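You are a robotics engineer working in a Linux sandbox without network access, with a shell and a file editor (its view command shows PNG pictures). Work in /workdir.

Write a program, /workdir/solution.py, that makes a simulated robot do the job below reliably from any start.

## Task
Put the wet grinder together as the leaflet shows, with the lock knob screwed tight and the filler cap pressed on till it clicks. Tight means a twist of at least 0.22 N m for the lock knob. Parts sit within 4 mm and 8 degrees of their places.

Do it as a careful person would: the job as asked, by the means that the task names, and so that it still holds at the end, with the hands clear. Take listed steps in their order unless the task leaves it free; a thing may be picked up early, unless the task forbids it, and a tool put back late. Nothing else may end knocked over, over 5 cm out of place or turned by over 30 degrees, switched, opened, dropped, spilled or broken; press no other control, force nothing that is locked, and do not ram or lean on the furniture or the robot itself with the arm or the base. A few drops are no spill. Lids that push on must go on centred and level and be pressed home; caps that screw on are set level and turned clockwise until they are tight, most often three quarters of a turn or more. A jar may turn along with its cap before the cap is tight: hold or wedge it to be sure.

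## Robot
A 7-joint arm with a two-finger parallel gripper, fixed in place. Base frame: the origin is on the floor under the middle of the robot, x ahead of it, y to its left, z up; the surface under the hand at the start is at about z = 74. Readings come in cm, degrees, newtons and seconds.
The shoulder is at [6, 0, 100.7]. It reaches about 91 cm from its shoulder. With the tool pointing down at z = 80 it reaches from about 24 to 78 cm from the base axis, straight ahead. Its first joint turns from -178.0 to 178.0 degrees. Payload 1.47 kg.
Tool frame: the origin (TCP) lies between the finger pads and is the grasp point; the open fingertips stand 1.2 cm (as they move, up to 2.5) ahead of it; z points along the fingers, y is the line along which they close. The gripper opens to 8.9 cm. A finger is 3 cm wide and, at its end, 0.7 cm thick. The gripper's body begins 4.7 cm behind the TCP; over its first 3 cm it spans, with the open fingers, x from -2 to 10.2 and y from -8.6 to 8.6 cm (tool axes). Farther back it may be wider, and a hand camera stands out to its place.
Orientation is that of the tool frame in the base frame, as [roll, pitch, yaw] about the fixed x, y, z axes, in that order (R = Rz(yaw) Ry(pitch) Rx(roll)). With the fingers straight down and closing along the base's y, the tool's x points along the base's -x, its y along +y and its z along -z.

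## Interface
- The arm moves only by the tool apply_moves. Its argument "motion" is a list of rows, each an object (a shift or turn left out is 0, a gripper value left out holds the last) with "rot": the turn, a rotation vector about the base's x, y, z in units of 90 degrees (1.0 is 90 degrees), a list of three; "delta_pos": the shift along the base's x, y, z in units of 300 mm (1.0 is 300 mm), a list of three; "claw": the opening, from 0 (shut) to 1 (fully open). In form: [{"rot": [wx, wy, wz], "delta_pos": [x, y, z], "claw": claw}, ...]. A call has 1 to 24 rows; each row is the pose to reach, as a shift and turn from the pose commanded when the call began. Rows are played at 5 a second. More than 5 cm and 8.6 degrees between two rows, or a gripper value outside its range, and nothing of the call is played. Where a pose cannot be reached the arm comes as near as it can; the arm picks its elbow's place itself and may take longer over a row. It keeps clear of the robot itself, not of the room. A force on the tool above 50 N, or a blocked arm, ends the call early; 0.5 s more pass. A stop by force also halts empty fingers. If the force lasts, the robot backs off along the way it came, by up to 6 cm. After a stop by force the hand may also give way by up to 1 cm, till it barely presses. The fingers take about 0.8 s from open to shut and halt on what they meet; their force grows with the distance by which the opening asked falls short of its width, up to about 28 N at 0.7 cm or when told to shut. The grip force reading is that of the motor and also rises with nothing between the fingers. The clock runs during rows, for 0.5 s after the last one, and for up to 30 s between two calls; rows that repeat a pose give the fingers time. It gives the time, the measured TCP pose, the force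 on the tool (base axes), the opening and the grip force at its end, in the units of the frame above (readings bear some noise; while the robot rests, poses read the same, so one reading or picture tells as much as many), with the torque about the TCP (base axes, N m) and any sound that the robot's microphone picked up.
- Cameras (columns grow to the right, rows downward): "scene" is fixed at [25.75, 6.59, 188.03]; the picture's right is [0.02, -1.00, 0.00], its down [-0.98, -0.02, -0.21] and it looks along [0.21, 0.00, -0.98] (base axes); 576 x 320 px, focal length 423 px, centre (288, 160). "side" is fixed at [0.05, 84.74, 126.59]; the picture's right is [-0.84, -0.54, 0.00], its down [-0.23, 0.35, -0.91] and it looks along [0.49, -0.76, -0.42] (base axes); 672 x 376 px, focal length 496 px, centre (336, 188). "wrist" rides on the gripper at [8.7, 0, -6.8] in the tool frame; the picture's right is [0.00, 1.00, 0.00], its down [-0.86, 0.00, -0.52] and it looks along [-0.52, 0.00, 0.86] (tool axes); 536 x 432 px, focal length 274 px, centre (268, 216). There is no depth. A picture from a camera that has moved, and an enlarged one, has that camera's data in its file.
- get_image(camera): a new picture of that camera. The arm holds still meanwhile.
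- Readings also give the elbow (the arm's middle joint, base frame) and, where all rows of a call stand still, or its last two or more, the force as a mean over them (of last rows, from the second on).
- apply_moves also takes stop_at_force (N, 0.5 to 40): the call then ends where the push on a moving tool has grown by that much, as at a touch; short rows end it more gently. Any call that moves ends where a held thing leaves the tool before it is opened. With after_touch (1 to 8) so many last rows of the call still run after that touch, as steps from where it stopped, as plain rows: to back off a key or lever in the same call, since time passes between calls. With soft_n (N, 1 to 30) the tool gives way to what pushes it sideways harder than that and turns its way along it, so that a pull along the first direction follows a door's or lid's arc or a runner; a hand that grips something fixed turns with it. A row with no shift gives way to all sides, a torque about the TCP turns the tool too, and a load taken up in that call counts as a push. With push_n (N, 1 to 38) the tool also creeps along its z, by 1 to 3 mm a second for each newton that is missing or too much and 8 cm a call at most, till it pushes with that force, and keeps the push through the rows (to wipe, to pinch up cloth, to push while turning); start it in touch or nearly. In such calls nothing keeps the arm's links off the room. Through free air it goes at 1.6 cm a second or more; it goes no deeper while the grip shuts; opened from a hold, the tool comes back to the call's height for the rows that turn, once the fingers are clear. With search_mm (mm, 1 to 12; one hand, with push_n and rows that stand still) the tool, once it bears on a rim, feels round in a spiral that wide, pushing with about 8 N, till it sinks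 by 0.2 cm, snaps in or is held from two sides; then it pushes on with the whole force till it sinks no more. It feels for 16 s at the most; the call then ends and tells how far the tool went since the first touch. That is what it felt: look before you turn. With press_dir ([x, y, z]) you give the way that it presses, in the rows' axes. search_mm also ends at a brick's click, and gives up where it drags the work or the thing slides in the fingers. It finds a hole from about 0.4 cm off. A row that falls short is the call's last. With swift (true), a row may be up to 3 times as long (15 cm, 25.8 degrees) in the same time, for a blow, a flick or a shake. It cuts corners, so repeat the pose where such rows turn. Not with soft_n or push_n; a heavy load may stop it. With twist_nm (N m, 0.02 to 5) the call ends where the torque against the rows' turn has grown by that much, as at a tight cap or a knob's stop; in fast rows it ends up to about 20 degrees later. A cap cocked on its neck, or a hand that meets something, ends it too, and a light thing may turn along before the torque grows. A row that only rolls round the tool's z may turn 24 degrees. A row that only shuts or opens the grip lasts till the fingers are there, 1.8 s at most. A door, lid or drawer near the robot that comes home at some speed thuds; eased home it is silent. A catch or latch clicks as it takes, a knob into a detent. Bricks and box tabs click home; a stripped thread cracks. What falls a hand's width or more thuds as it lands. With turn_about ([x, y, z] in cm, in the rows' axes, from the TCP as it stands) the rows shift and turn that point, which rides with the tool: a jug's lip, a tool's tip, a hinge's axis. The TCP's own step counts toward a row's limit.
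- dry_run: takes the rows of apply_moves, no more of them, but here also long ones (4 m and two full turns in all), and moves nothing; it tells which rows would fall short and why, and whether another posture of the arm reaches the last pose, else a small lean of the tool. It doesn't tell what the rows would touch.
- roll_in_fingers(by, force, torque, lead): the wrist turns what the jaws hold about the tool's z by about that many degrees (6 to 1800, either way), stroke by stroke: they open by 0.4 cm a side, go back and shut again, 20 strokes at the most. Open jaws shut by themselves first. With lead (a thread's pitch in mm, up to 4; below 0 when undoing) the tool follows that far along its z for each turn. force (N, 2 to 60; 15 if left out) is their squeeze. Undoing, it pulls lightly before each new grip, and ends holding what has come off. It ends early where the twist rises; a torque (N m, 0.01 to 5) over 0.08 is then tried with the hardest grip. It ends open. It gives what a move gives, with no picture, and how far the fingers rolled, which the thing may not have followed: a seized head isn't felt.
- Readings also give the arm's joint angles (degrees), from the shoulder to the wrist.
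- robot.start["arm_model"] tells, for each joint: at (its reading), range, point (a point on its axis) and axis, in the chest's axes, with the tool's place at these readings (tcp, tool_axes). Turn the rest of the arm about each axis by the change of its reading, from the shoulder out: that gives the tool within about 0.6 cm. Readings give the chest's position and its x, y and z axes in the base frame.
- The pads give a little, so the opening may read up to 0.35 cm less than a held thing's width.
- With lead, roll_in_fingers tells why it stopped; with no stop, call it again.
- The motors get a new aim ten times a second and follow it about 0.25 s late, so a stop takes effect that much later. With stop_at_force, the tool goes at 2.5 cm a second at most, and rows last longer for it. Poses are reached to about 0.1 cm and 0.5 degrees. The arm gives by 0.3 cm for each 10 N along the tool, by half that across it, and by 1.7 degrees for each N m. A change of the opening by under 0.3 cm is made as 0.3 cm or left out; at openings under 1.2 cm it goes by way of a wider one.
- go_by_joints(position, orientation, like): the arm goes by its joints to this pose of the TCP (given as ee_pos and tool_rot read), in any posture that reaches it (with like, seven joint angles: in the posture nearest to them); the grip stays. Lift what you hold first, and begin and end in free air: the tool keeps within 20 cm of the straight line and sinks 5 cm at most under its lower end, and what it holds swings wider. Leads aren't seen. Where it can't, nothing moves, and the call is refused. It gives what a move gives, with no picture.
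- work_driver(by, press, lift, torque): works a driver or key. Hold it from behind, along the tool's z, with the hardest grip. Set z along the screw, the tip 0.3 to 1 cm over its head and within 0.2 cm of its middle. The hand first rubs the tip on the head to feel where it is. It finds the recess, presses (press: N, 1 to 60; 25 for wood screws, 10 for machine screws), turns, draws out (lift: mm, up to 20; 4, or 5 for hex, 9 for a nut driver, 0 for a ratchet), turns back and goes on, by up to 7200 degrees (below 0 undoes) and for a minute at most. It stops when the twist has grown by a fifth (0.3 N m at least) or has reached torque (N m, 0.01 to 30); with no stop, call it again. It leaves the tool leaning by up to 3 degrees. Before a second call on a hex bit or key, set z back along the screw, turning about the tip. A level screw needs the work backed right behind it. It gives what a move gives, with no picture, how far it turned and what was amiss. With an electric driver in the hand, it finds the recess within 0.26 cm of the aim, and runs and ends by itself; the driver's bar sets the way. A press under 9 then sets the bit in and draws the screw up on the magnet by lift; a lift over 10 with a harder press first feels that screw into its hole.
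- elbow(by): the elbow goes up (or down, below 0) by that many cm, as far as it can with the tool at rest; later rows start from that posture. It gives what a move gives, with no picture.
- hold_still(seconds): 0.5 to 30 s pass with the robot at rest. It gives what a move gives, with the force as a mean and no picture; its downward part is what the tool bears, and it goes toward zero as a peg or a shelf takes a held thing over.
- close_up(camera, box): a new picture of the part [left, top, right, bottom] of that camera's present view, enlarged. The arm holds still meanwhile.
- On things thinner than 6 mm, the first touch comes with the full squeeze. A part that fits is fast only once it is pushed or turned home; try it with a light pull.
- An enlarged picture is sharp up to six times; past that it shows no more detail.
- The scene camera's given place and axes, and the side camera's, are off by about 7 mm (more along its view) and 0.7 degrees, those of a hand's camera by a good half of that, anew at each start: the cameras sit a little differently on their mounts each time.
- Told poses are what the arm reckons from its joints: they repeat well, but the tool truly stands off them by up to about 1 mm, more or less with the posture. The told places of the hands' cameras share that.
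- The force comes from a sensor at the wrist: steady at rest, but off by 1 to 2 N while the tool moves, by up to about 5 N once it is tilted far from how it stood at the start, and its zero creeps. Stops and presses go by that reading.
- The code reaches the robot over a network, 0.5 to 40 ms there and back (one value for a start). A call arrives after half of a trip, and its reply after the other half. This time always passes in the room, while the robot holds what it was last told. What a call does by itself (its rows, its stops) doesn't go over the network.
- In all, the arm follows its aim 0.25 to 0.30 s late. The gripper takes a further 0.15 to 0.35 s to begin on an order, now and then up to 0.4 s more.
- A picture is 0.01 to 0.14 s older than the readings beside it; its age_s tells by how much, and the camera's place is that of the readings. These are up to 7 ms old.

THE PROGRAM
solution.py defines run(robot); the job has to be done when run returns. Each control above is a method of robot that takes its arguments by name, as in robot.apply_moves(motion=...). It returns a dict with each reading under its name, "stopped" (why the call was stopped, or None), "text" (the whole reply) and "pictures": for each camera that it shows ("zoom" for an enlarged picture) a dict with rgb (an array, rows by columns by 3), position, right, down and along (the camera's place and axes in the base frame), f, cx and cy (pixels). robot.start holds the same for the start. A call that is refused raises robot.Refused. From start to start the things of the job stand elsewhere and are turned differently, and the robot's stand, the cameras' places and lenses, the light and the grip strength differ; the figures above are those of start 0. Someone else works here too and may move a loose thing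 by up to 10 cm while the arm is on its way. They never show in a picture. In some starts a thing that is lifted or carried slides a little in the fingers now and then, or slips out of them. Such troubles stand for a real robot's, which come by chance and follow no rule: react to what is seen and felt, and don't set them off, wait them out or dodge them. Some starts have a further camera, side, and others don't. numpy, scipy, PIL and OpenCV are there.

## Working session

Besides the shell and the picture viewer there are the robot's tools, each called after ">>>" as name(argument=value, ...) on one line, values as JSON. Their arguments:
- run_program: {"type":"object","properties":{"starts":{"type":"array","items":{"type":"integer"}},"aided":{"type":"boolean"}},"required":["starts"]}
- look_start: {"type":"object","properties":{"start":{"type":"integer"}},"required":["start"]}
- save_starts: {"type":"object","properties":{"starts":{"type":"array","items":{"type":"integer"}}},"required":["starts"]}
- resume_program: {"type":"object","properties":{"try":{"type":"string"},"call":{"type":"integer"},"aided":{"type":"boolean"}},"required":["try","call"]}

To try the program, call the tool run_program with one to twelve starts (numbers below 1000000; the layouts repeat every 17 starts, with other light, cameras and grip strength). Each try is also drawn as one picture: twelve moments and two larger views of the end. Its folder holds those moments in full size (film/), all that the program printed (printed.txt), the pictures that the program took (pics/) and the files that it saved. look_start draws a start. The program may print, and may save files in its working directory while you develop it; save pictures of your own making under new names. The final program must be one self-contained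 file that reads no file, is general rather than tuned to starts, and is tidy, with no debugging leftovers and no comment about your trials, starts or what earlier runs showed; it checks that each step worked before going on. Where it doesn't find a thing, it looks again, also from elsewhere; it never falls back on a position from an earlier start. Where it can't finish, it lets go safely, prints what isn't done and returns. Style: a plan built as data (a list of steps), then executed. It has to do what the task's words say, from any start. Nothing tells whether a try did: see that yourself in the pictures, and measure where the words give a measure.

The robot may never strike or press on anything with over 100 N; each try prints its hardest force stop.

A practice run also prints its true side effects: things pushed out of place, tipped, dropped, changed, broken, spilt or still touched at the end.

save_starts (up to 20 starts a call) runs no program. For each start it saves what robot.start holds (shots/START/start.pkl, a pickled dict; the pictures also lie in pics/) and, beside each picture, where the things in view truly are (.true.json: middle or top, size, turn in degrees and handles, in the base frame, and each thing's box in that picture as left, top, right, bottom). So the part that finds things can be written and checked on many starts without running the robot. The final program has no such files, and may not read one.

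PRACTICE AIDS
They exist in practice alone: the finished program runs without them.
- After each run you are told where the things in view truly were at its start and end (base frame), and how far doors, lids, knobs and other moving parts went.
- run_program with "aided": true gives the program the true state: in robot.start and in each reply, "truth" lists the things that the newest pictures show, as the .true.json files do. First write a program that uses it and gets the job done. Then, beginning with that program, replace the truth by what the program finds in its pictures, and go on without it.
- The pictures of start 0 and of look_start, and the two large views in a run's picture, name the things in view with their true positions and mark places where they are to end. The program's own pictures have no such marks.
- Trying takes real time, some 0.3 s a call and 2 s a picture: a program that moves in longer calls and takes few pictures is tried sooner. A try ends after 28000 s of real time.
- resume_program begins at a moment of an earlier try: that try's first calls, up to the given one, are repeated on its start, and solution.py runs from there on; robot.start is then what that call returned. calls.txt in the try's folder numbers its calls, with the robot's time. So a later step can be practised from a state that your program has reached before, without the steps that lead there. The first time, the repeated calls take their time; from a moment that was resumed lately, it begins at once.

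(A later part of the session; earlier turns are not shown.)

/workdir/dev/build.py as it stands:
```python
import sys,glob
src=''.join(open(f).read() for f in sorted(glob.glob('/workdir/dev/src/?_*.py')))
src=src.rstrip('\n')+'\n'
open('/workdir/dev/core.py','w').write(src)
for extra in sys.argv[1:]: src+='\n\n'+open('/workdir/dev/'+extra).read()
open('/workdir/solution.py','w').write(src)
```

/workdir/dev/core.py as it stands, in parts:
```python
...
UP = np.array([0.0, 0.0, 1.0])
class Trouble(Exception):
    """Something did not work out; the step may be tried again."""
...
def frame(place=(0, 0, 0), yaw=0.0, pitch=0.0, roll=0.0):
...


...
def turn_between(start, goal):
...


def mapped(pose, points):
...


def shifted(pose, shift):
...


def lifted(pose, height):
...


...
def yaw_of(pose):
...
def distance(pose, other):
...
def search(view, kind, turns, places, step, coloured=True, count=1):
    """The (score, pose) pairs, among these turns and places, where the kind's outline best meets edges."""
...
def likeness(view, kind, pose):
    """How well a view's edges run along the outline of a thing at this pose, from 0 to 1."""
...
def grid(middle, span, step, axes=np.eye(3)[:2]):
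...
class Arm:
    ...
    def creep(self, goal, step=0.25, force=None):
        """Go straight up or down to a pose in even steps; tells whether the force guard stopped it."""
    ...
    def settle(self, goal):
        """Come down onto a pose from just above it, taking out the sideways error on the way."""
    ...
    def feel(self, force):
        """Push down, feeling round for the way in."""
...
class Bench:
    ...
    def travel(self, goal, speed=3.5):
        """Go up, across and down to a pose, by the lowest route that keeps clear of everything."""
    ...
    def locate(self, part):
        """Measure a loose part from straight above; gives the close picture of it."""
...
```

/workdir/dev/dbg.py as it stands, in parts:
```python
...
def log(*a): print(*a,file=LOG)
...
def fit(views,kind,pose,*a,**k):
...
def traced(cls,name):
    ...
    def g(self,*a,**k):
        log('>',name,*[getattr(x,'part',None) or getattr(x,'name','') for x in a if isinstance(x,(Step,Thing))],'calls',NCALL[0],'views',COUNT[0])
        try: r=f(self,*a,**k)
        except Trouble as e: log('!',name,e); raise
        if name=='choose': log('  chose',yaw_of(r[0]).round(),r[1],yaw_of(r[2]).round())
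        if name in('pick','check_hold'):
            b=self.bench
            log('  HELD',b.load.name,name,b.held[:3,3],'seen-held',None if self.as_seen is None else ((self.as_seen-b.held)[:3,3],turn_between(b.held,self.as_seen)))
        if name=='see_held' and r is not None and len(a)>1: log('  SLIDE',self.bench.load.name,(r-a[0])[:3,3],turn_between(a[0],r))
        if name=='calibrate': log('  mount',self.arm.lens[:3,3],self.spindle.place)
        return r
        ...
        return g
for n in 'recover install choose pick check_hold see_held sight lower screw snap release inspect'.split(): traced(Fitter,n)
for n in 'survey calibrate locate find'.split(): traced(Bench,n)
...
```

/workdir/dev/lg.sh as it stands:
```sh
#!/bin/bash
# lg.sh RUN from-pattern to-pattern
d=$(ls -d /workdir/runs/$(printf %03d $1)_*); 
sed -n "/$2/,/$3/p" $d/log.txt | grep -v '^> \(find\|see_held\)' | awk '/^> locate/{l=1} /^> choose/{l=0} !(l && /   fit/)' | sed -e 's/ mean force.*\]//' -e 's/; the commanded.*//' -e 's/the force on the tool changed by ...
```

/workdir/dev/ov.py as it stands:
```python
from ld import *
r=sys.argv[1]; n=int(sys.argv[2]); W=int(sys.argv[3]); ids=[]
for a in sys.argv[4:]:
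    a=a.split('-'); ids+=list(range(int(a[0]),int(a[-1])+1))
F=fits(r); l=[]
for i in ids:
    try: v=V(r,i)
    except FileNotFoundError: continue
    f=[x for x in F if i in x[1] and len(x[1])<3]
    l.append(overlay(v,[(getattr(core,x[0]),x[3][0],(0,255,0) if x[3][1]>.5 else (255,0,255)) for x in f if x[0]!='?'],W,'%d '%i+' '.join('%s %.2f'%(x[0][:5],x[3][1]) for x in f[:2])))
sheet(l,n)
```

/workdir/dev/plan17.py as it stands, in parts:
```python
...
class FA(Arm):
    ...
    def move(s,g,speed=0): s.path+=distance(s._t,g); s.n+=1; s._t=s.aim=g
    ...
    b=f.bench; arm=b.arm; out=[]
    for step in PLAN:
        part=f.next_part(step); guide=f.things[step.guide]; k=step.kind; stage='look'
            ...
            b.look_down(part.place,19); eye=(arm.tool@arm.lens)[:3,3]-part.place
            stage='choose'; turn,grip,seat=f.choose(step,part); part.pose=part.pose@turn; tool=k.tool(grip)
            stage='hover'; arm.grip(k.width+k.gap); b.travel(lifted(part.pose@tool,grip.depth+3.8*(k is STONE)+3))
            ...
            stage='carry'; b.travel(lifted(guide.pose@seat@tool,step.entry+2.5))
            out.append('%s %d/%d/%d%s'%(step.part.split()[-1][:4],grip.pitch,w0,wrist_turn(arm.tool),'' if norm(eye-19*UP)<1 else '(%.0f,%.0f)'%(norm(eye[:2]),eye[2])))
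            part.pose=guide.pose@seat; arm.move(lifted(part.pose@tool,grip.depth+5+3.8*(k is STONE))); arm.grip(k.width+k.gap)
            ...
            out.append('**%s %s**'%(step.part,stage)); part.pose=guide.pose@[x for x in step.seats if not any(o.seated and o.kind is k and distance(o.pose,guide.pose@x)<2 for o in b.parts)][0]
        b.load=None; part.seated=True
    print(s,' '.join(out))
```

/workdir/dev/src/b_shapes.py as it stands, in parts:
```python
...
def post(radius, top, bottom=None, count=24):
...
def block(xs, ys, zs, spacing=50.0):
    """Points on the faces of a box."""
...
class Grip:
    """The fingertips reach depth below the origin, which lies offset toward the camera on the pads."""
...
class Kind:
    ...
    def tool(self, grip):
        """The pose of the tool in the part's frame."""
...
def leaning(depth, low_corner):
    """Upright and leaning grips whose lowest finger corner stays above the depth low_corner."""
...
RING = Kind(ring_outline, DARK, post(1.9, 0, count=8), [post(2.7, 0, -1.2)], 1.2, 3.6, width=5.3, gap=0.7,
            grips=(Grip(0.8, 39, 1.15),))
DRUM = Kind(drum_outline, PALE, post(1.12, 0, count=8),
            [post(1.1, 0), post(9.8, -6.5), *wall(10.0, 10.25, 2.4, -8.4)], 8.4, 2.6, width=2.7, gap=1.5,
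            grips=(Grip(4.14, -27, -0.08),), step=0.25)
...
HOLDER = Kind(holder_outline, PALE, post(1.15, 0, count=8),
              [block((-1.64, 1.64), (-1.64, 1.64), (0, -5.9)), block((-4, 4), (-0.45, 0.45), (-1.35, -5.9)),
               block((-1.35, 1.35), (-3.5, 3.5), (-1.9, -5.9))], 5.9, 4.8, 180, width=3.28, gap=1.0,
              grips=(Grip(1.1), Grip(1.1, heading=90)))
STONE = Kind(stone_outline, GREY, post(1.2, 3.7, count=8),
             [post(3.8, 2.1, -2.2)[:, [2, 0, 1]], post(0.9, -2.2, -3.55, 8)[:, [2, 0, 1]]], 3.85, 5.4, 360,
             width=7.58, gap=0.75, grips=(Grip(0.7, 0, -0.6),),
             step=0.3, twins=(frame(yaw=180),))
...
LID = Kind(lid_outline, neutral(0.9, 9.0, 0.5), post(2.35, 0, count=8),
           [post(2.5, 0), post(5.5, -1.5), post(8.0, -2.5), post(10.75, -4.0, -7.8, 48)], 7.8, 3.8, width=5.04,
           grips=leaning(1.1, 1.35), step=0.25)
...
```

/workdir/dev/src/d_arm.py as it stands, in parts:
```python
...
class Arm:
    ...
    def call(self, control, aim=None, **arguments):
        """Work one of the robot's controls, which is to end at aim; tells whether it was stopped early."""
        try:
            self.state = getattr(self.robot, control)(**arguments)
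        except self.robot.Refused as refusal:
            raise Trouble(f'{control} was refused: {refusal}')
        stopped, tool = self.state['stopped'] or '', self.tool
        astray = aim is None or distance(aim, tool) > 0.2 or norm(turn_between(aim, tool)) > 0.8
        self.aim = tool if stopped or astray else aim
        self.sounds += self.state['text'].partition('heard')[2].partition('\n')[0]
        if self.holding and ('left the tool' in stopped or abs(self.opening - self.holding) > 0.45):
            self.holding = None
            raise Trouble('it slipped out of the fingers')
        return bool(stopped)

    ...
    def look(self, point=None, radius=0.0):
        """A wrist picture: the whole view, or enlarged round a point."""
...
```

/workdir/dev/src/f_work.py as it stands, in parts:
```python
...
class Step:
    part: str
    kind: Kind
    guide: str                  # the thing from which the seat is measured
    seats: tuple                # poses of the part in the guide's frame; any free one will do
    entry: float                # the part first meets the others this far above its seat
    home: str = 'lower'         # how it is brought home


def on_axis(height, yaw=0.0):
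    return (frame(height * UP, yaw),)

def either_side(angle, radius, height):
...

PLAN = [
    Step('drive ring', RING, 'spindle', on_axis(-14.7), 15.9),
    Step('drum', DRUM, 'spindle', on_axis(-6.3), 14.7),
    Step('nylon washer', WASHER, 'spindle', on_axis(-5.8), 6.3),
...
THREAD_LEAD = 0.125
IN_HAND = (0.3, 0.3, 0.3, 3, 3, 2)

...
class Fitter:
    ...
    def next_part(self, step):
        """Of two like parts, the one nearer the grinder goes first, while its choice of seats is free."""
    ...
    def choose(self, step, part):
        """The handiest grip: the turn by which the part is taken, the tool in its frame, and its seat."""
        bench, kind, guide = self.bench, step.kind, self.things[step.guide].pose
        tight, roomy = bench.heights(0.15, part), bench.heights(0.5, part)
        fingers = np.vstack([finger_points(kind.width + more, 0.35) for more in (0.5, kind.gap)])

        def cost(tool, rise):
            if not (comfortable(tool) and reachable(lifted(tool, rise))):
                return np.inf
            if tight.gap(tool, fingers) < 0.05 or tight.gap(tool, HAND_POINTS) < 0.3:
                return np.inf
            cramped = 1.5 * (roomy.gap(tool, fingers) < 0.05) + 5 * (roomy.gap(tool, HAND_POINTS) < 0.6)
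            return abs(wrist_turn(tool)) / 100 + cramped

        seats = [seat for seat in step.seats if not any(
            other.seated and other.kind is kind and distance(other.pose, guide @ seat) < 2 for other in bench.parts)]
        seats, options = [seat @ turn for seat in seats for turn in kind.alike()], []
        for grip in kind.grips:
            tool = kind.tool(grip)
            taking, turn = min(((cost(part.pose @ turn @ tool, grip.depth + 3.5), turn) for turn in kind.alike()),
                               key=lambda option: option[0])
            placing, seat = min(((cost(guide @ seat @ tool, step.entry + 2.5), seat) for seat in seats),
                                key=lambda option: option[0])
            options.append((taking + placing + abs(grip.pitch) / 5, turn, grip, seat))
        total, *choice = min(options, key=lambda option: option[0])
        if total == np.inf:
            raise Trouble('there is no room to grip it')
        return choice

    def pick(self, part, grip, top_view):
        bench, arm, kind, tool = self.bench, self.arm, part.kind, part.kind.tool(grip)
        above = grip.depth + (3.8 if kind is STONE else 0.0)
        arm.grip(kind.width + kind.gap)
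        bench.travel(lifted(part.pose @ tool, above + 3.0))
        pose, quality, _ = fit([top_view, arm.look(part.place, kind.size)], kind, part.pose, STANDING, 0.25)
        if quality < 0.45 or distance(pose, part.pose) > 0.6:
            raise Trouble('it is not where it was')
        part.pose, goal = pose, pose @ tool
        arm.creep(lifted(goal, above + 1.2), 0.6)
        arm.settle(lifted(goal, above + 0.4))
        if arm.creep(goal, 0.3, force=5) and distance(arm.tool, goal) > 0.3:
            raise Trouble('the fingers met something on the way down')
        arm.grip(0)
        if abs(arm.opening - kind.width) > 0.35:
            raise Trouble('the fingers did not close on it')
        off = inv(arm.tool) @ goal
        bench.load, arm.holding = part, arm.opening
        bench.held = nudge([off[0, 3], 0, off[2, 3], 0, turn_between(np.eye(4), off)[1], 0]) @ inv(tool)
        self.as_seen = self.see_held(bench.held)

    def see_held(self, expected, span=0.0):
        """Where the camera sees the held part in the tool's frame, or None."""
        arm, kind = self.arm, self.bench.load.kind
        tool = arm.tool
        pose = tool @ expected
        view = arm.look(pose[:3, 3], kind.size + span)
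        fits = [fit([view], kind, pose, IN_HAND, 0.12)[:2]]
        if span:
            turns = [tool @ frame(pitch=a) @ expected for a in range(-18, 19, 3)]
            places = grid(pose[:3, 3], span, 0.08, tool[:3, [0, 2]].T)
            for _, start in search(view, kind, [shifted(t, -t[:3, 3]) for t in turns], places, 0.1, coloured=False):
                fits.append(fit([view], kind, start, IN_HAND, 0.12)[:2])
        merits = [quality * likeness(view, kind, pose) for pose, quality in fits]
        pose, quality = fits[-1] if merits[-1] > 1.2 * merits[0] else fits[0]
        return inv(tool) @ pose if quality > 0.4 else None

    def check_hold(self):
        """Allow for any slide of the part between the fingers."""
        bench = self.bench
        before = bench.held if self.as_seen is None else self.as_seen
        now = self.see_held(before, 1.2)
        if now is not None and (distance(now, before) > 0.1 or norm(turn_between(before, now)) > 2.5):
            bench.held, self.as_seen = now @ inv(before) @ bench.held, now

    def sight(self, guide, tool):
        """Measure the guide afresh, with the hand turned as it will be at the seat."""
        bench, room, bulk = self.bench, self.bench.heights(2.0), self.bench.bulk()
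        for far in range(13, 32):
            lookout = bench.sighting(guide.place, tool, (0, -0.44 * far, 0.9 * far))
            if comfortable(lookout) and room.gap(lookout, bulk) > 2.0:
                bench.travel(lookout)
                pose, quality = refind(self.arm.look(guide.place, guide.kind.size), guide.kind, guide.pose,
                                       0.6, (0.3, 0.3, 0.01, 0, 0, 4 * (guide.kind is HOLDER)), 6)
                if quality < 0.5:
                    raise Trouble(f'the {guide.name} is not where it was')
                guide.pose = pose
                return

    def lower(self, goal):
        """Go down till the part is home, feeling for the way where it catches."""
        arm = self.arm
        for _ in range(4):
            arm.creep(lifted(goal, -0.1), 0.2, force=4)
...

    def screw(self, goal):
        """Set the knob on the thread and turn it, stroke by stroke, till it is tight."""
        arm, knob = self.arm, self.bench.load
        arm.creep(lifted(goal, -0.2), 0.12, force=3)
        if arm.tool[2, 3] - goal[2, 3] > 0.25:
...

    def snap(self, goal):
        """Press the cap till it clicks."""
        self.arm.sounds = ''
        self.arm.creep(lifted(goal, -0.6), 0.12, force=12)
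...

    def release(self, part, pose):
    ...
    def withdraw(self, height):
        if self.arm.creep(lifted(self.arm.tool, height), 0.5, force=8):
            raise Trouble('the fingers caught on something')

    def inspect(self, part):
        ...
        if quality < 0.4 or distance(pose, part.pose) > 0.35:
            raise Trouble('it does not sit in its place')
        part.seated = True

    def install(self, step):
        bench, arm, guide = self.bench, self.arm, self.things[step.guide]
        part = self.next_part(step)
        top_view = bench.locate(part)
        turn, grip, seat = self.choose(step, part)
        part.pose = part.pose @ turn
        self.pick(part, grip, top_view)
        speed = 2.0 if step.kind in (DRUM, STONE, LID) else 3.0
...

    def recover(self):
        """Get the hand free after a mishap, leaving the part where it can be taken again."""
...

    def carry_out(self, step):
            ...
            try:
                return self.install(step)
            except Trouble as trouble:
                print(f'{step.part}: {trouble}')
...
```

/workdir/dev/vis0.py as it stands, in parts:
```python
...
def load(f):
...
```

```bash
cd /workdir/dev; python - <<'E'
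p='src/b_shapes.py'; s=open(p).read()
s=s.replace("width=7.58, gap=0.75, grips=(Grip(0.7, 0, -0.6),),","width=7.58, gap=0.6, grips=(Grip(0.8, 0, -0.8),),")
open(p,'w').write(s)
p='src/f_work.py'; s=open(p).read()
s=s.replace("""    home: str = 'lower'         # how it is brought home
""","""    home: str = 'lower'         # how it is brought home
    guard: float = 4.0          # the force, in N, that counts as a touch
    grips: tuple = ()           # in place of the kind's own
    detour: 'Step' = None       # where to set the part down first if there is little room to grip it
""")
s=s.replace("""PLAN = [
    Step('drive ring', RING, 'spindle', on_axis(-14.7), 15.9),
    Step('drum', DRUM, 'spindle', on_axis(-6.3), 14.7),""","""RING_ASIDE = Step('drive ring', RING, 'spindle', either_side(90, 7.0, -14.7)[1:], 0.0, grips=leaning(0.95, 1.0))

PLAN = [
    Step('drive ring', RING, 'spindle', on_axis(-14.7), 15.9, detour=RING_ASIDE),
    Step('drum', DRUM, 'spindle', on_axis(-6.25), 14.7, guard=8.0),""")
s=s.replace('''        """The handiest grip: the turn by which the part is taken, the tool in its frame, and its seat."""''','''        """The handiest way: its cost, the turn by which the part is taken, the grip, and the seat."""''')
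s=s.replace("for grip in kind.grips:\n            tool = kind.tool(grip)","for grip in step.grips or kind.grips:\n            tool = kind.tool(grip)")
s=s.replace("options.append((taking + placing + abs(grip.pitch) / 5, turn, grip, seat))","options.append((taking + placing + abs(grip.pitch) / 5 * (len(kind.grips) > 1), turn, grip, seat))")
s=s.replace("""        total, *choice = min(options, key=lambda option: option[0])
        if total == np.inf:
            raise Trouble('there is no room to grip it')
        return choice
""","""        return min(options, key=lambda option: option[0])
""")
a=s.index("    def lower(self"); b=s.index("    def screw(self")
s=s[:a]+'''    def lower(self, step, seat):
        """Go down till the part is home, feeling for the way where it catches."""
        arm, feels = self.arm, 0

        def short():
            return (arm.tool @ self.bench.held - seat)[2, 3]

        for _ in range(9):
            before = short()
            arm.creep(lifted(arm.aim, -0.15 - before), 0.2, force=step.guard)
            if short() > 0.2 and before - short() < 0.1:
                self.check_hold()
                if short() > 0.2:
                    if feels == 2:
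                        return False
                    arm.feel(10)
                    feels += 1
            if short() <= 0.2:
                return True
        return False

'''+s[b:]
s=s.replace('''    def screw(self, goal):
        """Set the knob on the thread and turn it, stroke by stroke, till it is tight."""
        arm, knob = self.arm, self.bench.load
''','''    def screw(self, step, seat):
        """Set the knob on the thread and turn it, stroke by stroke, till it is tight."""
        arm, knob = self.arm, self.bench.load
        goal = seat @ inv(self.bench.held)
''')
s=s.replace('''    def snap(self, goal):
        """Press the cap till it clicks."""
''','''    def snap(self, step, seat):
        """Press the cap till it clicks."""
        goal = seat @ inv(self.bench.held)
''')
s=s.replace("if self.arm.creep(lifted(self.arm.tool, height), 0.5, force=8):","if self.arm.creep(lifted(self.arm.aim, height), 0.5, force=8):")
s=s.replace("""            raise Trouble('it does not sit in its place')
        part.seated = True
""","""            raise Trouble('it does not sit in its place')
""")
a=s.index("    def install(self"); b=s.index("    def recover(self")
s=s[:a]+'''    def transfer(self, step, part):
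        """Take a part from where it lies to its seat."""
        bench, arm, guide = self.bench, self.arm, self.things[step.guide]
        top_view = bench.locate(part)
        cost, turn, grip, seat = self.choose(step, part)
        if step.detour and cost > 1.5:
            self.transfer(step.detour, part)
            top_view = bench.locate(part)
            cost, turn, grip, seat = self.choose(step, part)
        if cost == np.inf:
            raise Trouble('there is no room to grip it')
        part.pose = part.pose @ turn
        self.pick(part, grip, top_view)
        speed = 2.0 if step.kind in (DRUM, STONE, LID) else 3.0
        arm.move(lifted(arm.aim, 2.5), 0.6)
        if step.entry and step.kind not in (DRUM, LID):
            self.sight(guide, guide.pose @ seat @ inv(bench.held))
        for _ in range(3):
            bench.travel(lifted(guide.pose @ seat @ inv(bench.held), step.entry + 2.5), speed)
            self.check_hold()
            goal = guide.pose @ seat @ inv(bench.held)
            arm.move(lifted(goal, step.entry + 1.3), 1.0)
            arm.settle(lifted(goal, step.entry + 0.4))
            if getattr(self, step.home)(step, guide.pose @ seat):
                break
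            arm.creep(lifted(arm.aim, goal[2, 3] + step.entry + 2.5 - arm.aim[2, 3]), 0.4)
        else:
            raise Trouble('it does not go on')
        if bench.load:
            self.release(part, guide.pose @ seat)
        arm.move(lifted(arm.aim, grip.depth + 2.0 + 3.8 * (step.kind is STONE)))
        self.inspect(part)

'''+s[b:]
s=s.replace("                return self.install(step)\n","""                part = self.next_part(step)
                self.transfer(step, part)
                part.seated = True
                return
""")
open(p,'w').write(s)
p='dbg.py'; s=open(p).read()
s=s.replace("'recover install choose","'recover transfer choose").replace("log('  chose',yaw_of(r[0]).round(),r[1],yaw_of(r[2]).round())","log('  chose',round(r[0],2),yaw_of(r[1]).round(),r[2],yaw_of(r[3]).round())")
open(p,'w').write(s)
p='plan17.py'; s=open(p).read()
s=s.replace("for step in PLAN:","for step in [RING_ASIDE]+PLAN:").replace("turn,grip,seat=f.choose(step,part); ","cost,turn,grip,seat=f.choose(step,part)\n            if cost==np.inf: raise Trouble()\n            ").replace("part.seated=True","part.seated=step is not RING_ASIDE")
s=s.replace("(step.part.split()[-1][:4],grip.pitch","(step.part.split()[-1][:4]+'%.1f'%cost,grip.pitch")
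open(p,'w').write(s)
E
python build.py; time python plan17.py 0 1 2 3 4 6 7 11 12 16
```

```text
0 ring0.5 -30/-51/1 ring0.6 39/19/-35 drum5.0 -27/-1/0 wash0.5 0/51/0 hold1.7 0/-12/9 ston3.4 0/-106/-87 ston3.8 0/-120/106 wipe2.4 0/78/8 wipe2.7 0/-112/11 plat0.0 0/1/0 spri0.0 0/2/0 knob0.9 0/81/11 lid0.0 0/0/0 cap2.9 0/133/-6
1 ring0.5 -30/-49/0 ring0.5 39/29/-25 drum5.0 -27/2/-1 wash2.0 0/52/-1 hold1.8 0/-10/20 ston3.3 0/-104/-77 ston3.9 0/-121/116 wipe2.5 0/81/18 wipe2.8 0/-112/22 plat0.0 0/1/-1 spri0.0 0/-2/-1 knob1.1 0/83/22 lid2.0 -10/0/-1 cap3.6 -10/-9/4
2 ring0.7 -30/-63/-10 ring0.5 39/7/46 drum5.0 -27/0/-1 wash0.7 0/41/-25 hold1.8 0/-25/-3 ston8.7 0/-123/93 ston3.8 0/-132/-99 wipe2.2 0/62/-2 wipe2.8 0/-125/-3 plat0.0 0/2/-1 spri0.0 0/-2/-1 knob0.7 0/70/-1 lid2.0 -10/0/-1 cap4.0 -10/-26/22
3 ring0.4 -30/-41/0 ring0.6 39/36/-21 drum5.0 -27/2/2 wash0.6 0/61/2 hold1.8 0/0/24 ston3.1 0/-89/-71 ston3.7 0/-103/119 wipe2.6 0/92/22 wipe2.7 0/-98/26 plat0.0 0/0/2 spri0.0 0/0/2 knob1.2 0/-89/26 lid6.1 -30/-3/2 cap3.6 -10/-1/-3
4 ring0.6 -30/-56/0 ring0.6 39/18/-38 drum5.0 -27/-1/-3 wash0.5 0/48/-2 hold1.8 0/-18/7 ston3.5 0/-112/-89 ston3.8 0/-123/102 wipe2.3 0/71/6 wipe2.7 0/-116/7 plat0.1 0/-2/-2 spri0.0 0/-1/-2 knob2.3 -10/16/8 lid4.1 -20/2/-2 cap5.6 -20/3/-2
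6 ring0.8 -30/64/-12 ring0.5 39/5/44 drum5.0 -27/-1/2 wash0.7 0/43/-27 hold1.8 0/-24/-5 ston3.6 0/-121/91 ston3.8 0/-131/-101 wipe2.2 0/64/-4 wipe2.8 0/-123/-5 plat0.0 0/-1/2 spri0.0 0/0/2 knob0.8 0/72/-3 lid4.0 -20/-1/2 cap3.8 -10/-18/-14
7 ring0.5 -30/-50/2 ring0.6 39/20/-35 drum5.0 -27/-2/0 wash0.5 0/52/0 hold1.7 0/-11/10 ston3.4 0/-104/-86 ston3.7 0/-118/106 wipe2.4 0/79/9 wipe2.7 0/-110/11 plat0.0 0/2/0 spri0.0 0/-2/0 knob0.9 0/81/12 lid4.0 -20/0/0 cap3.8 -10/-15/12
11 ring0.6 -30/-54/1 ring0.6 39/19/-37 drum5.0 -27/-2/-2 wash2.0 0/43/-2 hold1.7 0/-16/7 ston3.5 0/-110/-88 ston3.8 0/-122/103 wipe2.3 0/74/7 wipe2.7 0/-115/8 plat0.0 0/-1/-2 spri0.0 0/0/-2 knob0.9 0/78/9 lid4.0 -20/0/-2 cap4.1 -10/-13/-49
12 ring0.5 -30/-53/0 ring0.6 39/18/-37 drum5.0 -27/-1/-1 wash0.5 0/49/-1 hold1.7 0/-15/8 ston3.5 0/-110/-88 ston3.8 0/-124/105 wipe2.3 0/75/7 wipe2.8 0/-115/9 plat0.0 0/-1/-1 spri0.0 0/0/-1 knob0.9 0/79/10 lid2.0 -10/1/-1 cap3.8 -10/-19/10
16 ring0.8 -30/-72/-5 ring0.6 39/12/-44 drum5.0 -27/0/-2 wash2.0 0/44/-2 hold1.7 0/-22/1 ston3.6 0/-118/-94 ston3.8 0/-129/97 wipe2.2 0/66/1 wipe2.7 0/-121/1 plat0.0 0/0/-2 spri0.0 0/0/-2 knob0.8 0/73/3 lid4.0 -20/1/-2 cap3.8 -10/-17/-8
real	0m34.810s
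user	0m32.994s
sys	0m0.809s
```

```bash
cd /workdir/dev; python - <<'E'
p='src/f_work.py'; s=open(p).read()
s=s.replace("for grip in step.grips or kind.grips:\n","grips = step.grips or kind.grips\n        for grip in grips:\n")
s=s.replace("abs(grip.pitch) / 5 * (len(kind.grips) > 1)","abs(grip.pitch - grips[0].pitch) / 5")
open(p,'w').write(s)
E
python build.py dbg.py
```

```text
(no output)
```

>>> run_program(starts=[0])

```text
start 0: the program ran to its end; ended at 308 s after 185 calls; force stops 0; side effects: none; picture: runs/036_start0/film.png
truly, at the start (base frame, cm): wet grinder middle [49.3, 10.5, 85.6], turned -87.0 degrees; drive ring middle [60.3, -9.5, 75.0], turned -91.0 degrees; grinder drum middle [39.8, 37.6, 79.4], turned -88.0 degrees; nylon washer middle [60.2, -21.0, 75.4], turned -91.0 degrees; roller holder middle [51.3, -10.9, 77.3], turned -91.0 degrees; roller stone middle [36.3, -9.6, 78.2], turned -91.0 degrees; batter wiper middle [43.3, -10.0, 77.7], turned 179.0 degrees; roller stone middle [36.2, -18.9, 78.2], turned -91.0 degrees; batter wiper middle [43.2, -18.0, 77.7], turned 179.0 degrees; pressure plate middle [51.7, -20.1, 75.2], turned -91.0 degrees; steel spring middle [59.8, -15.8, 75.3], turned -91.0 degrees; drum lid middle [63.5, 37.2, 77.9], turned -94.0 degrees; lock knob middle [67.8, -10.1, 75.5], turned -91.0 degrees; filler cap middle [67.4, -19.6, 75.1], turned -91.0 degrees; teal tray middle [51.3, -14.9, 76.7], turned -91.0 degrees
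truly, at the end (base frame, cm): wet grinder middle [49.3, 10.5, 85.6], turned -87.0 degrees; drive ring middle [44.4, 10.3, 82.1], turned 9.0 degrees; grinder drum middle [44.3, 10.3, 88.1], turned -129.0 degrees; nylon washer middle [44.4, 10.2, 91.3], turned -13.0 degrees; roller holder middle [51.3, -10.9, 77.3], turned -91.0 degrees; roller stone middle [36.3, -9.6, 78.2], turned -91.0 degrees; batter wiper middle [43.3, -10.0, 77.7], turned 179.0 degrees; roller stone middle [36.2, -18.9, 78.2], turned -91.0 degrees; batter wiper middle [43.2, -18.0, 77.7], turned 179.0 degrees; pressure plate middle [51.7, -20.1, 75.2], turned -91.0 degrees; steel spring middle [59.8, -15.8, 75.3], turned -91.0 degrees; drum lid middle [63.5, 37.2, 77.9], turned -94.0 degrees; lock knob middle [67.8, -10.1, 75.5], turned -91.0 degrees; filler cap middle [67.4, -19.6, 75.1], turned -91.0 degrees; teal tray middle [51.3, -14.9, 76.7], turned -91.0 degrees; leaflet middle [85.4, -19.2, 87.3], turned -94.0 degrees
roller holder: the fingers did not close on it
roller holder: the fingers did not close on it
roller holder: the fingers did not close on it
roller holder: the fingers did not close on it
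roller holder: the fingers did not close on it
Giving up: the roller holder could not be fitted.  Not fitted: roller holder, first stone, second stone, first wiper, second wiper, pressure plate, spring, lock knob, lid, filler cap
```

```bash
cd /workdir; dev/lg.sh 36 "STEP 1" "> recover" | awk '/^> (lower|pick)/{p=1} /^> (release|sight|check_hold)/{p=0} p||/^[>!S]|fit|HELD|SLIDE|chose/' | grep -v "^   [0-9.]* [0-9]*  .* 0\.[0-9] J" | cut -c1-150
```

```text
STEP 1 drum robot
> transfer drum drum
> locate drum
> choose drum drum
  chose 5.0 -132.0 Grip(depth=4.14,pitch=-27,offset=-0.08,heading=0.0) -168.0
> pick drum
   fit DRUM [21,22] [39.71 37.66 82.47] y-132.0 t0.0 d [-0.01  0.01  0.12] q1.00
   135.1 16 {sf: 5} [39.08,36.83,80.58] [-179.7,-27.0,47.9] F [-0.1,0.1,-0.1] M [-0.01,-0.02,0.0] w 4.18 0.0 J [  2 -29  24] 
   136.7 2  [39.06,36.84,80.58] [-179.8,-27.0,48.0] F [-1.1,0.6,0.1] M [-0.15,-0.14,0.01] w 2.74 27.8 J [  2 -29  23]
   fit DRUM [23] [39.76 37.69 82.43] y-131.9 t0.6 d [-0.01  0.08 -0.04] q0.98
  HELD drum pick [ 1.79  0.   -1.21] seen-held (array([ 0.03,-0.06, 0.06]),array([-0.13,-0.58,-0.07]))
   139.6 8  [39.08,36.84,83.04] [-179.7,-26.7,47.9] F [0.0,-0.1,-13.5] M [-0.08,0.06,0.01] w 2.59 28.0 J [ 16 -22  17] 
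   144.6 18  [39.12,36.78,105.46] [-179.7,-26.5,47.8] F [0.1,-0.1,-13.5] M [-0.09,0.09,0.01] w 2.59 27.8 J [24 12 -9] 
   149.7 22  [43.31,10.08,106.32] [179.9,-26.7,15.2] F [-0.1,0.0,-13.3] M [-0.04,0.12,0.0] w 2.59 28.2 J [ 9  9 -7] 
> check_hold
   fit DRUM [24] [ 44.39  10.39 107.98] y-164.8 t0.3 d [ 0.02 -0.04 -0.19] q0.92
   fit DRUM [24] [ 44.44  10.41 108.09] y-164.9 t1.6 d [-0.03 -0.05 -0.04] q0.83
  SLIDE drum [-0.07  0.04  0.17] [0.18 0.58 0.09]
  HELD drum check_hold [ 1.72  0.04 -1.03] seen-held (array([ 0.03,-0.06, 0.06]),array([-0.13,-0.58,-0.07]))
> lower drum
   158.5 24 {sf: 8.0} [43.23,10.04,99.7] [179.9,-26.3,15.2] F [-0.1,-0.1,-13.3] M [-0.03,0.11,0.01] w 2.59 27.7 J [10 10 -7] 
   163.8 24 {sf: 8.0} [43.21,10.02,94.99] [179.9,-26.4,15.2] F [0.7,0.2,-13.2] M [-0.03,0.07,0.0] w 2.59 28.1 J [10 11 -8] 
   169.9 24 {sf: 8.0} [43.23,10.03,90.11] [179.9,-26.2,15.2] F [-0.1,-0.1,-13.7] M [-0.02,0.1,0.01] w 2.59 28.2 J [10 12 -9] 
   171.4 5 {sf: 8.0} [43.29,10.05,89.54] [179.9,-26.6,15.2] F [-1.9,-0.5,-6.5] M [-0.02,0.12,0.01] w 2.59 28.3 J [10 12 -9] 
> release drum
> inspect drum
   fit DRUM [25] [44.31 10.34 91.16] y-164.9 t0.0 d [0.02 0.03 0.1 ] q0.85
STEP 2 nylon washer robot
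> transfer nylon washer nylon washer
> locate nylon washer
> choose nylon washer nylon washer
  chose 1.95 114.0 Grip(depth=0.6,pitch=0.0,offset=0.0,heading=0.0) -168.0
> pick nylon washer
   fit WASHER [27,28] [ 60.2  -20.99  75.67] y114.0 t0.0 d [0.   0.   0.02] q1.00
   194.2 4 {sf: 5} [60.29,-20.99,77.53] [-180.0,0.1,-66.0] F [0.0,0.2,-0.3] M [-0.04,-0.02,0.0] w 3.92 0.0 J [-10   9  39] 
   195.5 2  [60.29,-20.99,77.55] [-180.0,0.1,-66.0] F [-0.1,0.2,-0.3] M [-0.03,-0.03,0.0] w 2.74 27.6 J [-10   9  39]
   fit WASHER [29] [ 60.31 -20.97  75.68] y114.0 t0.7 d [ 0.04 -0.02  0.01] q0.97
  HELD nylon washer pick [-0.04  0.    1.88] seen-held (array([ 0.03,-0.03,-0.01]),array([-0.19,-0.65, 0.  ]))
   197.7 8  [60.23,-20.94,80.04] [-180.0,0.1,-66.0] F [-0.1,0.2,-0.3] M [-0.03,-0.02,0.01] w 2.74 27.6 J [-11   8  40] 
> sight spindle
   fit STUD [30] [44.31 10.32 97.31] y3.1 t0.0 d [ 0.03  0.01 -0.  ] q1.00
> check_hold
   fit WASHER [31] [ 44.22  10.28 100.12] y-164.7 t0.4 d [-0.18 -0.05 -0.13] q1.00
   fit WASHER [31] [44.1  10.25 99.99] y-164.7 t0.6 d [0.08 0.03 0.05] q1.00
  SLIDE nylon washer [-0.19  0.    0.13] [ 0.    0.96 -0.  ]
  HELD nylon washer check_hold [-0.22  0.    2.01] seen-held (array([ 0.03,-0.03,-0.01]),array([-0.19,-0.65, 0.  ]))
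> lower nylon washer
   214.2 24 {sf: 4.0} [44.52,10.46,95.5] [-179.9,0.9,15.3] F [-0.2,0.2,0.1] M [-0.02,-0.03,0.02] w 2.74 28.0 J [ 5  1 -1] 
   216.3 11 {sf: 4.0} [44.5,10.41,94.52] [180.0,1.0,15.3] F [-0.8,-0.4,0.4] M [0.0,-0.01,0.01] w 2.74 29.0 J [ 5  1 -1] stopped in row 8: FORCE
   217.4 6 {sf: 4.0} [44.5,10.4,94.52] [180.0,1.0,15.3] F [-0.8,-0.1,0.5] M [-0.04,-0.02,0.01] w 2.74 27.4 J [ 5  1 -1] stopped in row 3: FORCE
> check_hold
   fit WASHER [32] [44.22 10.36 92.46] y-164.7 t0.9 d [-0.06 -0.01 -0.05] q0.92
   fit WASHER [32] [44.18 10.35 92.43] y-164.7 t1.2 d [-0.01  0.   -0.01] q0.92
  SLIDE nylon washer [-0.05 -0.01  0.05] [ 0.14 -0.32  0.  ]
  HELD nylon washer check_hold [-0.22  0.    2.01] seen-held (array([ 0.03,-0.03,-0.01]),array([-0.19,-0.65, 0.  ]))
> release nylon washer
> inspect nylon washer
   fit WASHER [33] [44.36 10.24 91.57] y-164.9 t0.2 d [0.05 0.03 0.06] q0.93
STEP 3 roller holder robot
> transfer roller holder roller holder
> locate roller holder
> choose roller holder roller holder
  chose 1.73 -180.0 Grip(depth=1.1,pitch=0.0,offset=0.0,heading=0.0) -178.0
> pick roller holder
   fit HOLDER [35,36] [ 51.29 -10.86  80.28] y179.3 t0.0 d [ 0.    0.01 -0.05] q0.73
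   240.4 6 {sf: 5} [51.3,-10.89,81.64] [180.0,0.0,-0.6] F [0.0,0.0,0.2] M [-0.01,-0.01,0.0] w 4.32 0.0 J [-11   4 -16] 
   241.9 2  [51.27,-10.89,81.62] [180.0,0.0,-0.6] F [-0.1,-0.3,0.1] M [0.0,-0.02,0.01] w 3.82 27.6 J [-11   4 -16]
! pick the fingers did not close on it
! transfer the fingers did not close on it
> recover
```

```bash
cd /workdir; grep -h "pick(a" runs/0[012]*/solution.py | grep -v "^def" | sort -u | cut -c1-170; cd dev; python ov.py 36 3 420 34-36
```

```text
        rel=pick(a,nm,top,h,0,1.48,1.5,xo=xo)
    rel=pick(a,'cap',[67.55,-19.6,75.87],180,0,5.6,1.0,safe=100); print(tr(robot))
    rel=pick(a,'drum',[39.862,37.608,82.47],180,0,2.66,1.3,safe=106)
    rel=pick(a,'holder',[51.43,-10.914,80.37],179.3,0,3.28,0.65)
    rel=pick(a,'knob',[68.0,-10.1,76.78],179.3,0,3.45,1.3)
    rel=pick(a,'knob',[68.0,-10.1,76.78],179.3,0,3.8,1.3)
    rel=pick(a,'lid',P[:3],180,0,5.0,1.1,safe=100); print(tr(robot))
    rel=pick(a,'plate',P[:3],180,0,2.28,0.95)
    rel=pick(a,'plate',[51.829,-20.113,76.19],180,0,2.28,0.95)
    rel=pick(a,'ring',[60.449,-9.53,75.7],90,38,5.36,0.6,xo=0.75)
    rel=pick(a,'spring',[59.891,-15.856,76.25],180,0,1.8,1.3)
    rel=pick(a,'stone1',[36.437,-10.234,82.05],269.2,0,7.6,4.6,xo=-0.5,gap=.8)
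    rel=pick(a,'stone2',[36.337,-19.532,82.05],269.2,0,7.6,4.6,xo=-0.5,gap=.8)
    rel=pick(a,'washer',[60.309,-21.019,75.79],180,0,2.76,0.6)
    rel=pick(a,'wiper1',[43.462,-7.615,81.06],269.2,0,1.48,1.5,xo=0.6)
    rel=pick(a,'wiper2',[43.35,-15.615,81.06],89.2,0,1.48,1.5,xo=-0.6)
```

View /workdir/dev/m1.png

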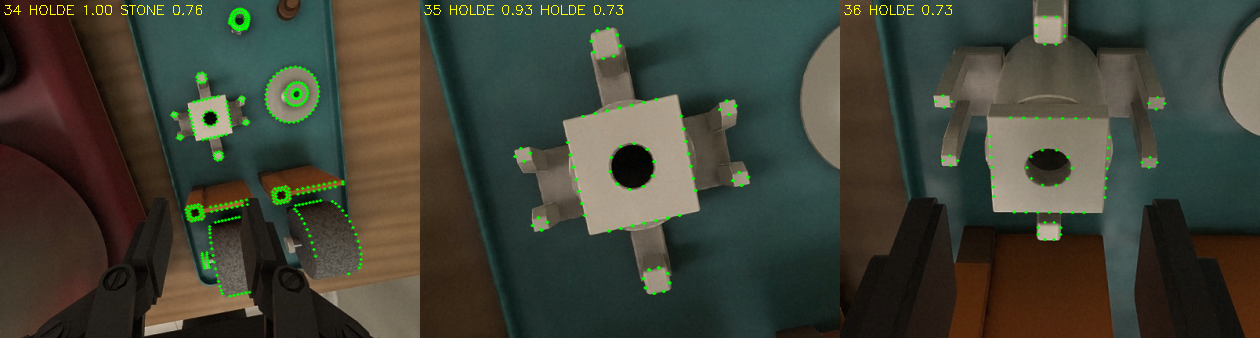

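```bash
cd /workdir/dev; python - <<'E'
p='src/b_shapes.py'; s=open(p).read()
s=s.replace("""width=3.28, gap=1.0,
              grips=(Grip(1.1), Grip(1.1, heading=90)))""","""width=3.84, gap=0.9,
              grips=(Grip(1.6),))""")
s=s.replace("[block((-1.64, 1.64), (-1.64, 1.64), (0, -5.9)), block((-4, 4)","[block((-1.64, 1.64), (-1.64, 1.64), (0, -5.9)), post(1.92, -0.9), block((-4, 4)")
open(p,'w').write(s)
p='src/d_arm.py'; s=open(p).read()
s=s.replace("abs(self.opening - self.holding) > 0.45","self.opening < 0.8 * self.holding")
open(p,'w').write(s)
p='src/f_work.py'; s=open(p).read()
a=s.index("    def see_held(self"); b=s.index("    def sight(self")
s=s[:a]+'''    def check_hold(self):
        """Allow for any slide of the part between the fingers."""
        bench, tool, kind = self.bench, self.arm.tool, self.bench.load.kind
        before = tool @ self.as_seen
        view = self.arm.look(before[:3, 3], kind.size + 1.0)
        turns = [shifted(tool @ frame(pitch=a) @ self.as_seen, -mapped(tool @ frame(pitch=a), self.as_seen[:3, 3]))
                 for a in range(-18, 19, 3)]
        plumb = before[:3, 3] + np.arange(-1.6, 1.2, 0.06)[:, None] * UP
        plane = grid(before[:3, 3], 1.2, 0.08, tool[:3, [0, 2]].T)
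        starts = [(before, SLIDING)] + [(start, slack) for places, slack in ((plumb, SLIDING), (plane, IN_HAND))
                                        for _, start in search(view, kind, turns, places, 0.1, coloured=False)]
        best, now = 0.1, before
        for start, slack in starts:
            pose, quality, _ = fit([view], kind, start, slack, 0.12)
            merit = quality * likeness(view, kind, pose)
            if quality > 0.4 and merit > 1.2 * best:
                best, now = merit, pose
        if distance(now, before) > 0.1 or norm(turn_between(before, now)) > 2.5:
            now = inv(tool) @ now
            bench.held, self.as_seen = now @ inv(self.as_seen) @ bench.held, now

'''+s[b:]
s=s.replace("""        self.as_seen = self.see_held(bench.held)
""","""        pose, quality, _ = fit([arm.look(part.place, kind.size)], kind, arm.tool @ bench.held, IN_HAND, 0.15)
        self.as_seen = inv(arm.tool) @ pose if quality > 0.4 else bench.held
""")
s=s.replace("IN_HAND = (0.3, 0.3, 0.3, 3, 3, 2)","IN_HAND = (0.1, 0.1, 0.1, 2, 2, 2)          # the slack of a part between the fingers\nSLIDING = (0.01, 0.01, 0.5, 3, 3, 2)        # and of one that may have slid down")
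open(p,'w').write(s)
p='dbg.py'; s=open(p).read()
s=s.replace(" see_held sight"," sight")
s=s.replace("        try: r=f(self,*a,**k)\n","        h0=self.bench.held if name=='check_hold' else None\n        try: r=f(self,*a,**k)\n")
s=s.replace("if name in('pick','check_hold'):","if name=='check_hold' and self.bench.held is not h0: log('  SLIDE',self.bench.load.name,(self.bench.held-h0)[:3,3],turn_between(h0,self.bench.held))\n        if name=='pick':")
open(p,'w').write(s)
E
cat > lg.sh <<'E'
#!/bin/bash
d=$(ls -d /workdir/runs/$(printf %03d $1)_*); 
sed -n "/$2/,/$3/p" $d/log.txt | awk -v all=$4 '/^>/{sec=$2} /^[!S]|SLIDE|HELD|chose|^> (recover|screw|snap)/{print;next} /^>/{if(all)print;next} /   fit/{if(sec!="locate"&&sec!="find"&&(all||sec!="check_hold"))print;next} {if(all||sec=="lower"||sec=="screw"||sec=="snap"||/push_n|stopped/||(sec=="pick"&&/mean force/&&$0!~/ 0\.[0-9] J/))print}' | sed -e 's/ mean force: \[[^]]*\]//' -e 's/; the commanded.*//' -e 's/the force on the tool changed by as much as was asked/FORCE/' -e "s/'stop_at_force'/sf/" -e "s/'search_mm.*-1\]//" -e 's/, /,/g' -e 's/ calls.*//' -e 's/apply //' -e 's/array//g' -e 's/ J \[[^]]*\]//' -e 's/  */ /g' | cut -c1-200
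E
python resume.py 36 3
```

```text
runs/036_start0 118 185
```

>>> resume_program(try="runs/036_start0", call=118)

```text
start 0: the program ran to its end; ended at 539 s after 198 calls; force stops 0; side effects: grinder wiper1 is still touched; picture: runs/037_start0/film.png
truly, at the start (base frame, cm): wet grinder middle [49.3, 10.5, 85.6], turned -87.0 degrees; drive ring middle [60.3, -9.5, 75.0], turned -91.0 degrees; grinder drum middle [39.8, 37.6, 79.4], turned -88.0 degrees; nylon washer middle [60.2, -21.0, 75.4], turned -91.0 degrees; roller holder middle [51.3, -10.9, 77.3], turned -91.0 degrees; roller stone middle [36.3, -9.6, 78.2], turned -91.0 degrees; batter wiper middle [43.3, -10.0, 77.7], turned 179.0 degrees; roller stone middle [36.2, -18.9, 78.2], turned -91.0 degrees; batter wiper middle [43.2, -18.0, 77.7], turned 179.0 degrees; pressure plate middle [51.7, -20.1, 75.2], turned -91.0 degrees; steel spring middle [59.8, -15.8, 75.3], turned -91.0 degrees; drum lid middle [63.5, 37.2, 77.9], turned -94.0 degrees; lock knob middle [67.8, -10.1, 75.5], turned -91.0 degrees; filler cap middle [67.4, -19.6, 75.1], turned -91.0 degrees; teal tray middle [51.3, -14.9, 76.7], turned -91.0 degrees
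truly, at the end (base frame, cm): wet grinder middle [49.3, 10.5, 85.6], turned -87.0 degrees; drive ring middle [44.4, 10.3, 82.1], turned 9.0 degrees; grinder drum middle [44.4, 10.3, 88.1], turned -129.0 degrees; nylon washer middle [44.4, 10.2, 91.3], turned -13.0 degrees; roller holder middle [44.3, 10.3, 89.4], turned -80.0 degrees; roller stone middle [45.2, 5.1, 88.3], turned -81.0 degrees; batter wiper middle [50.2, 11.3, 88.1], turned -80.0 degrees; roller stone middle [43.4, 15.5, 88.3], turned 99.0 degrees; batter wiper middle [34.6, 8.8, 99.1], turned 100.0 degrees; pressure plate middle [51.7, -20.1, 75.2], turned -91.0 degrees; steel spring middle [59.8, -15.8, 75.3], turned -91.0 degrees; drum lid middle [63.5, 37.2, 77.9], turned -94.0 degrees; lock knob middle [67.8, -10.1, 75.5], turned -91.0 degrees; filler cap middle [67.4, -19.6, 75.1], turned -91.0 degrees; teal tray middle [51.3, -14.9, 76.7], turned -91.0 degrees
first stone: it does not sit in its place
first stone: there is no room to grip it
first stone: there is no room to grip it
second wiper: the arm fell short of its aim
Giving up: the arm fell short of its aim.  Not fitted: second wiper, pressure plate, spring, lock knob, lid, filler cap
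```

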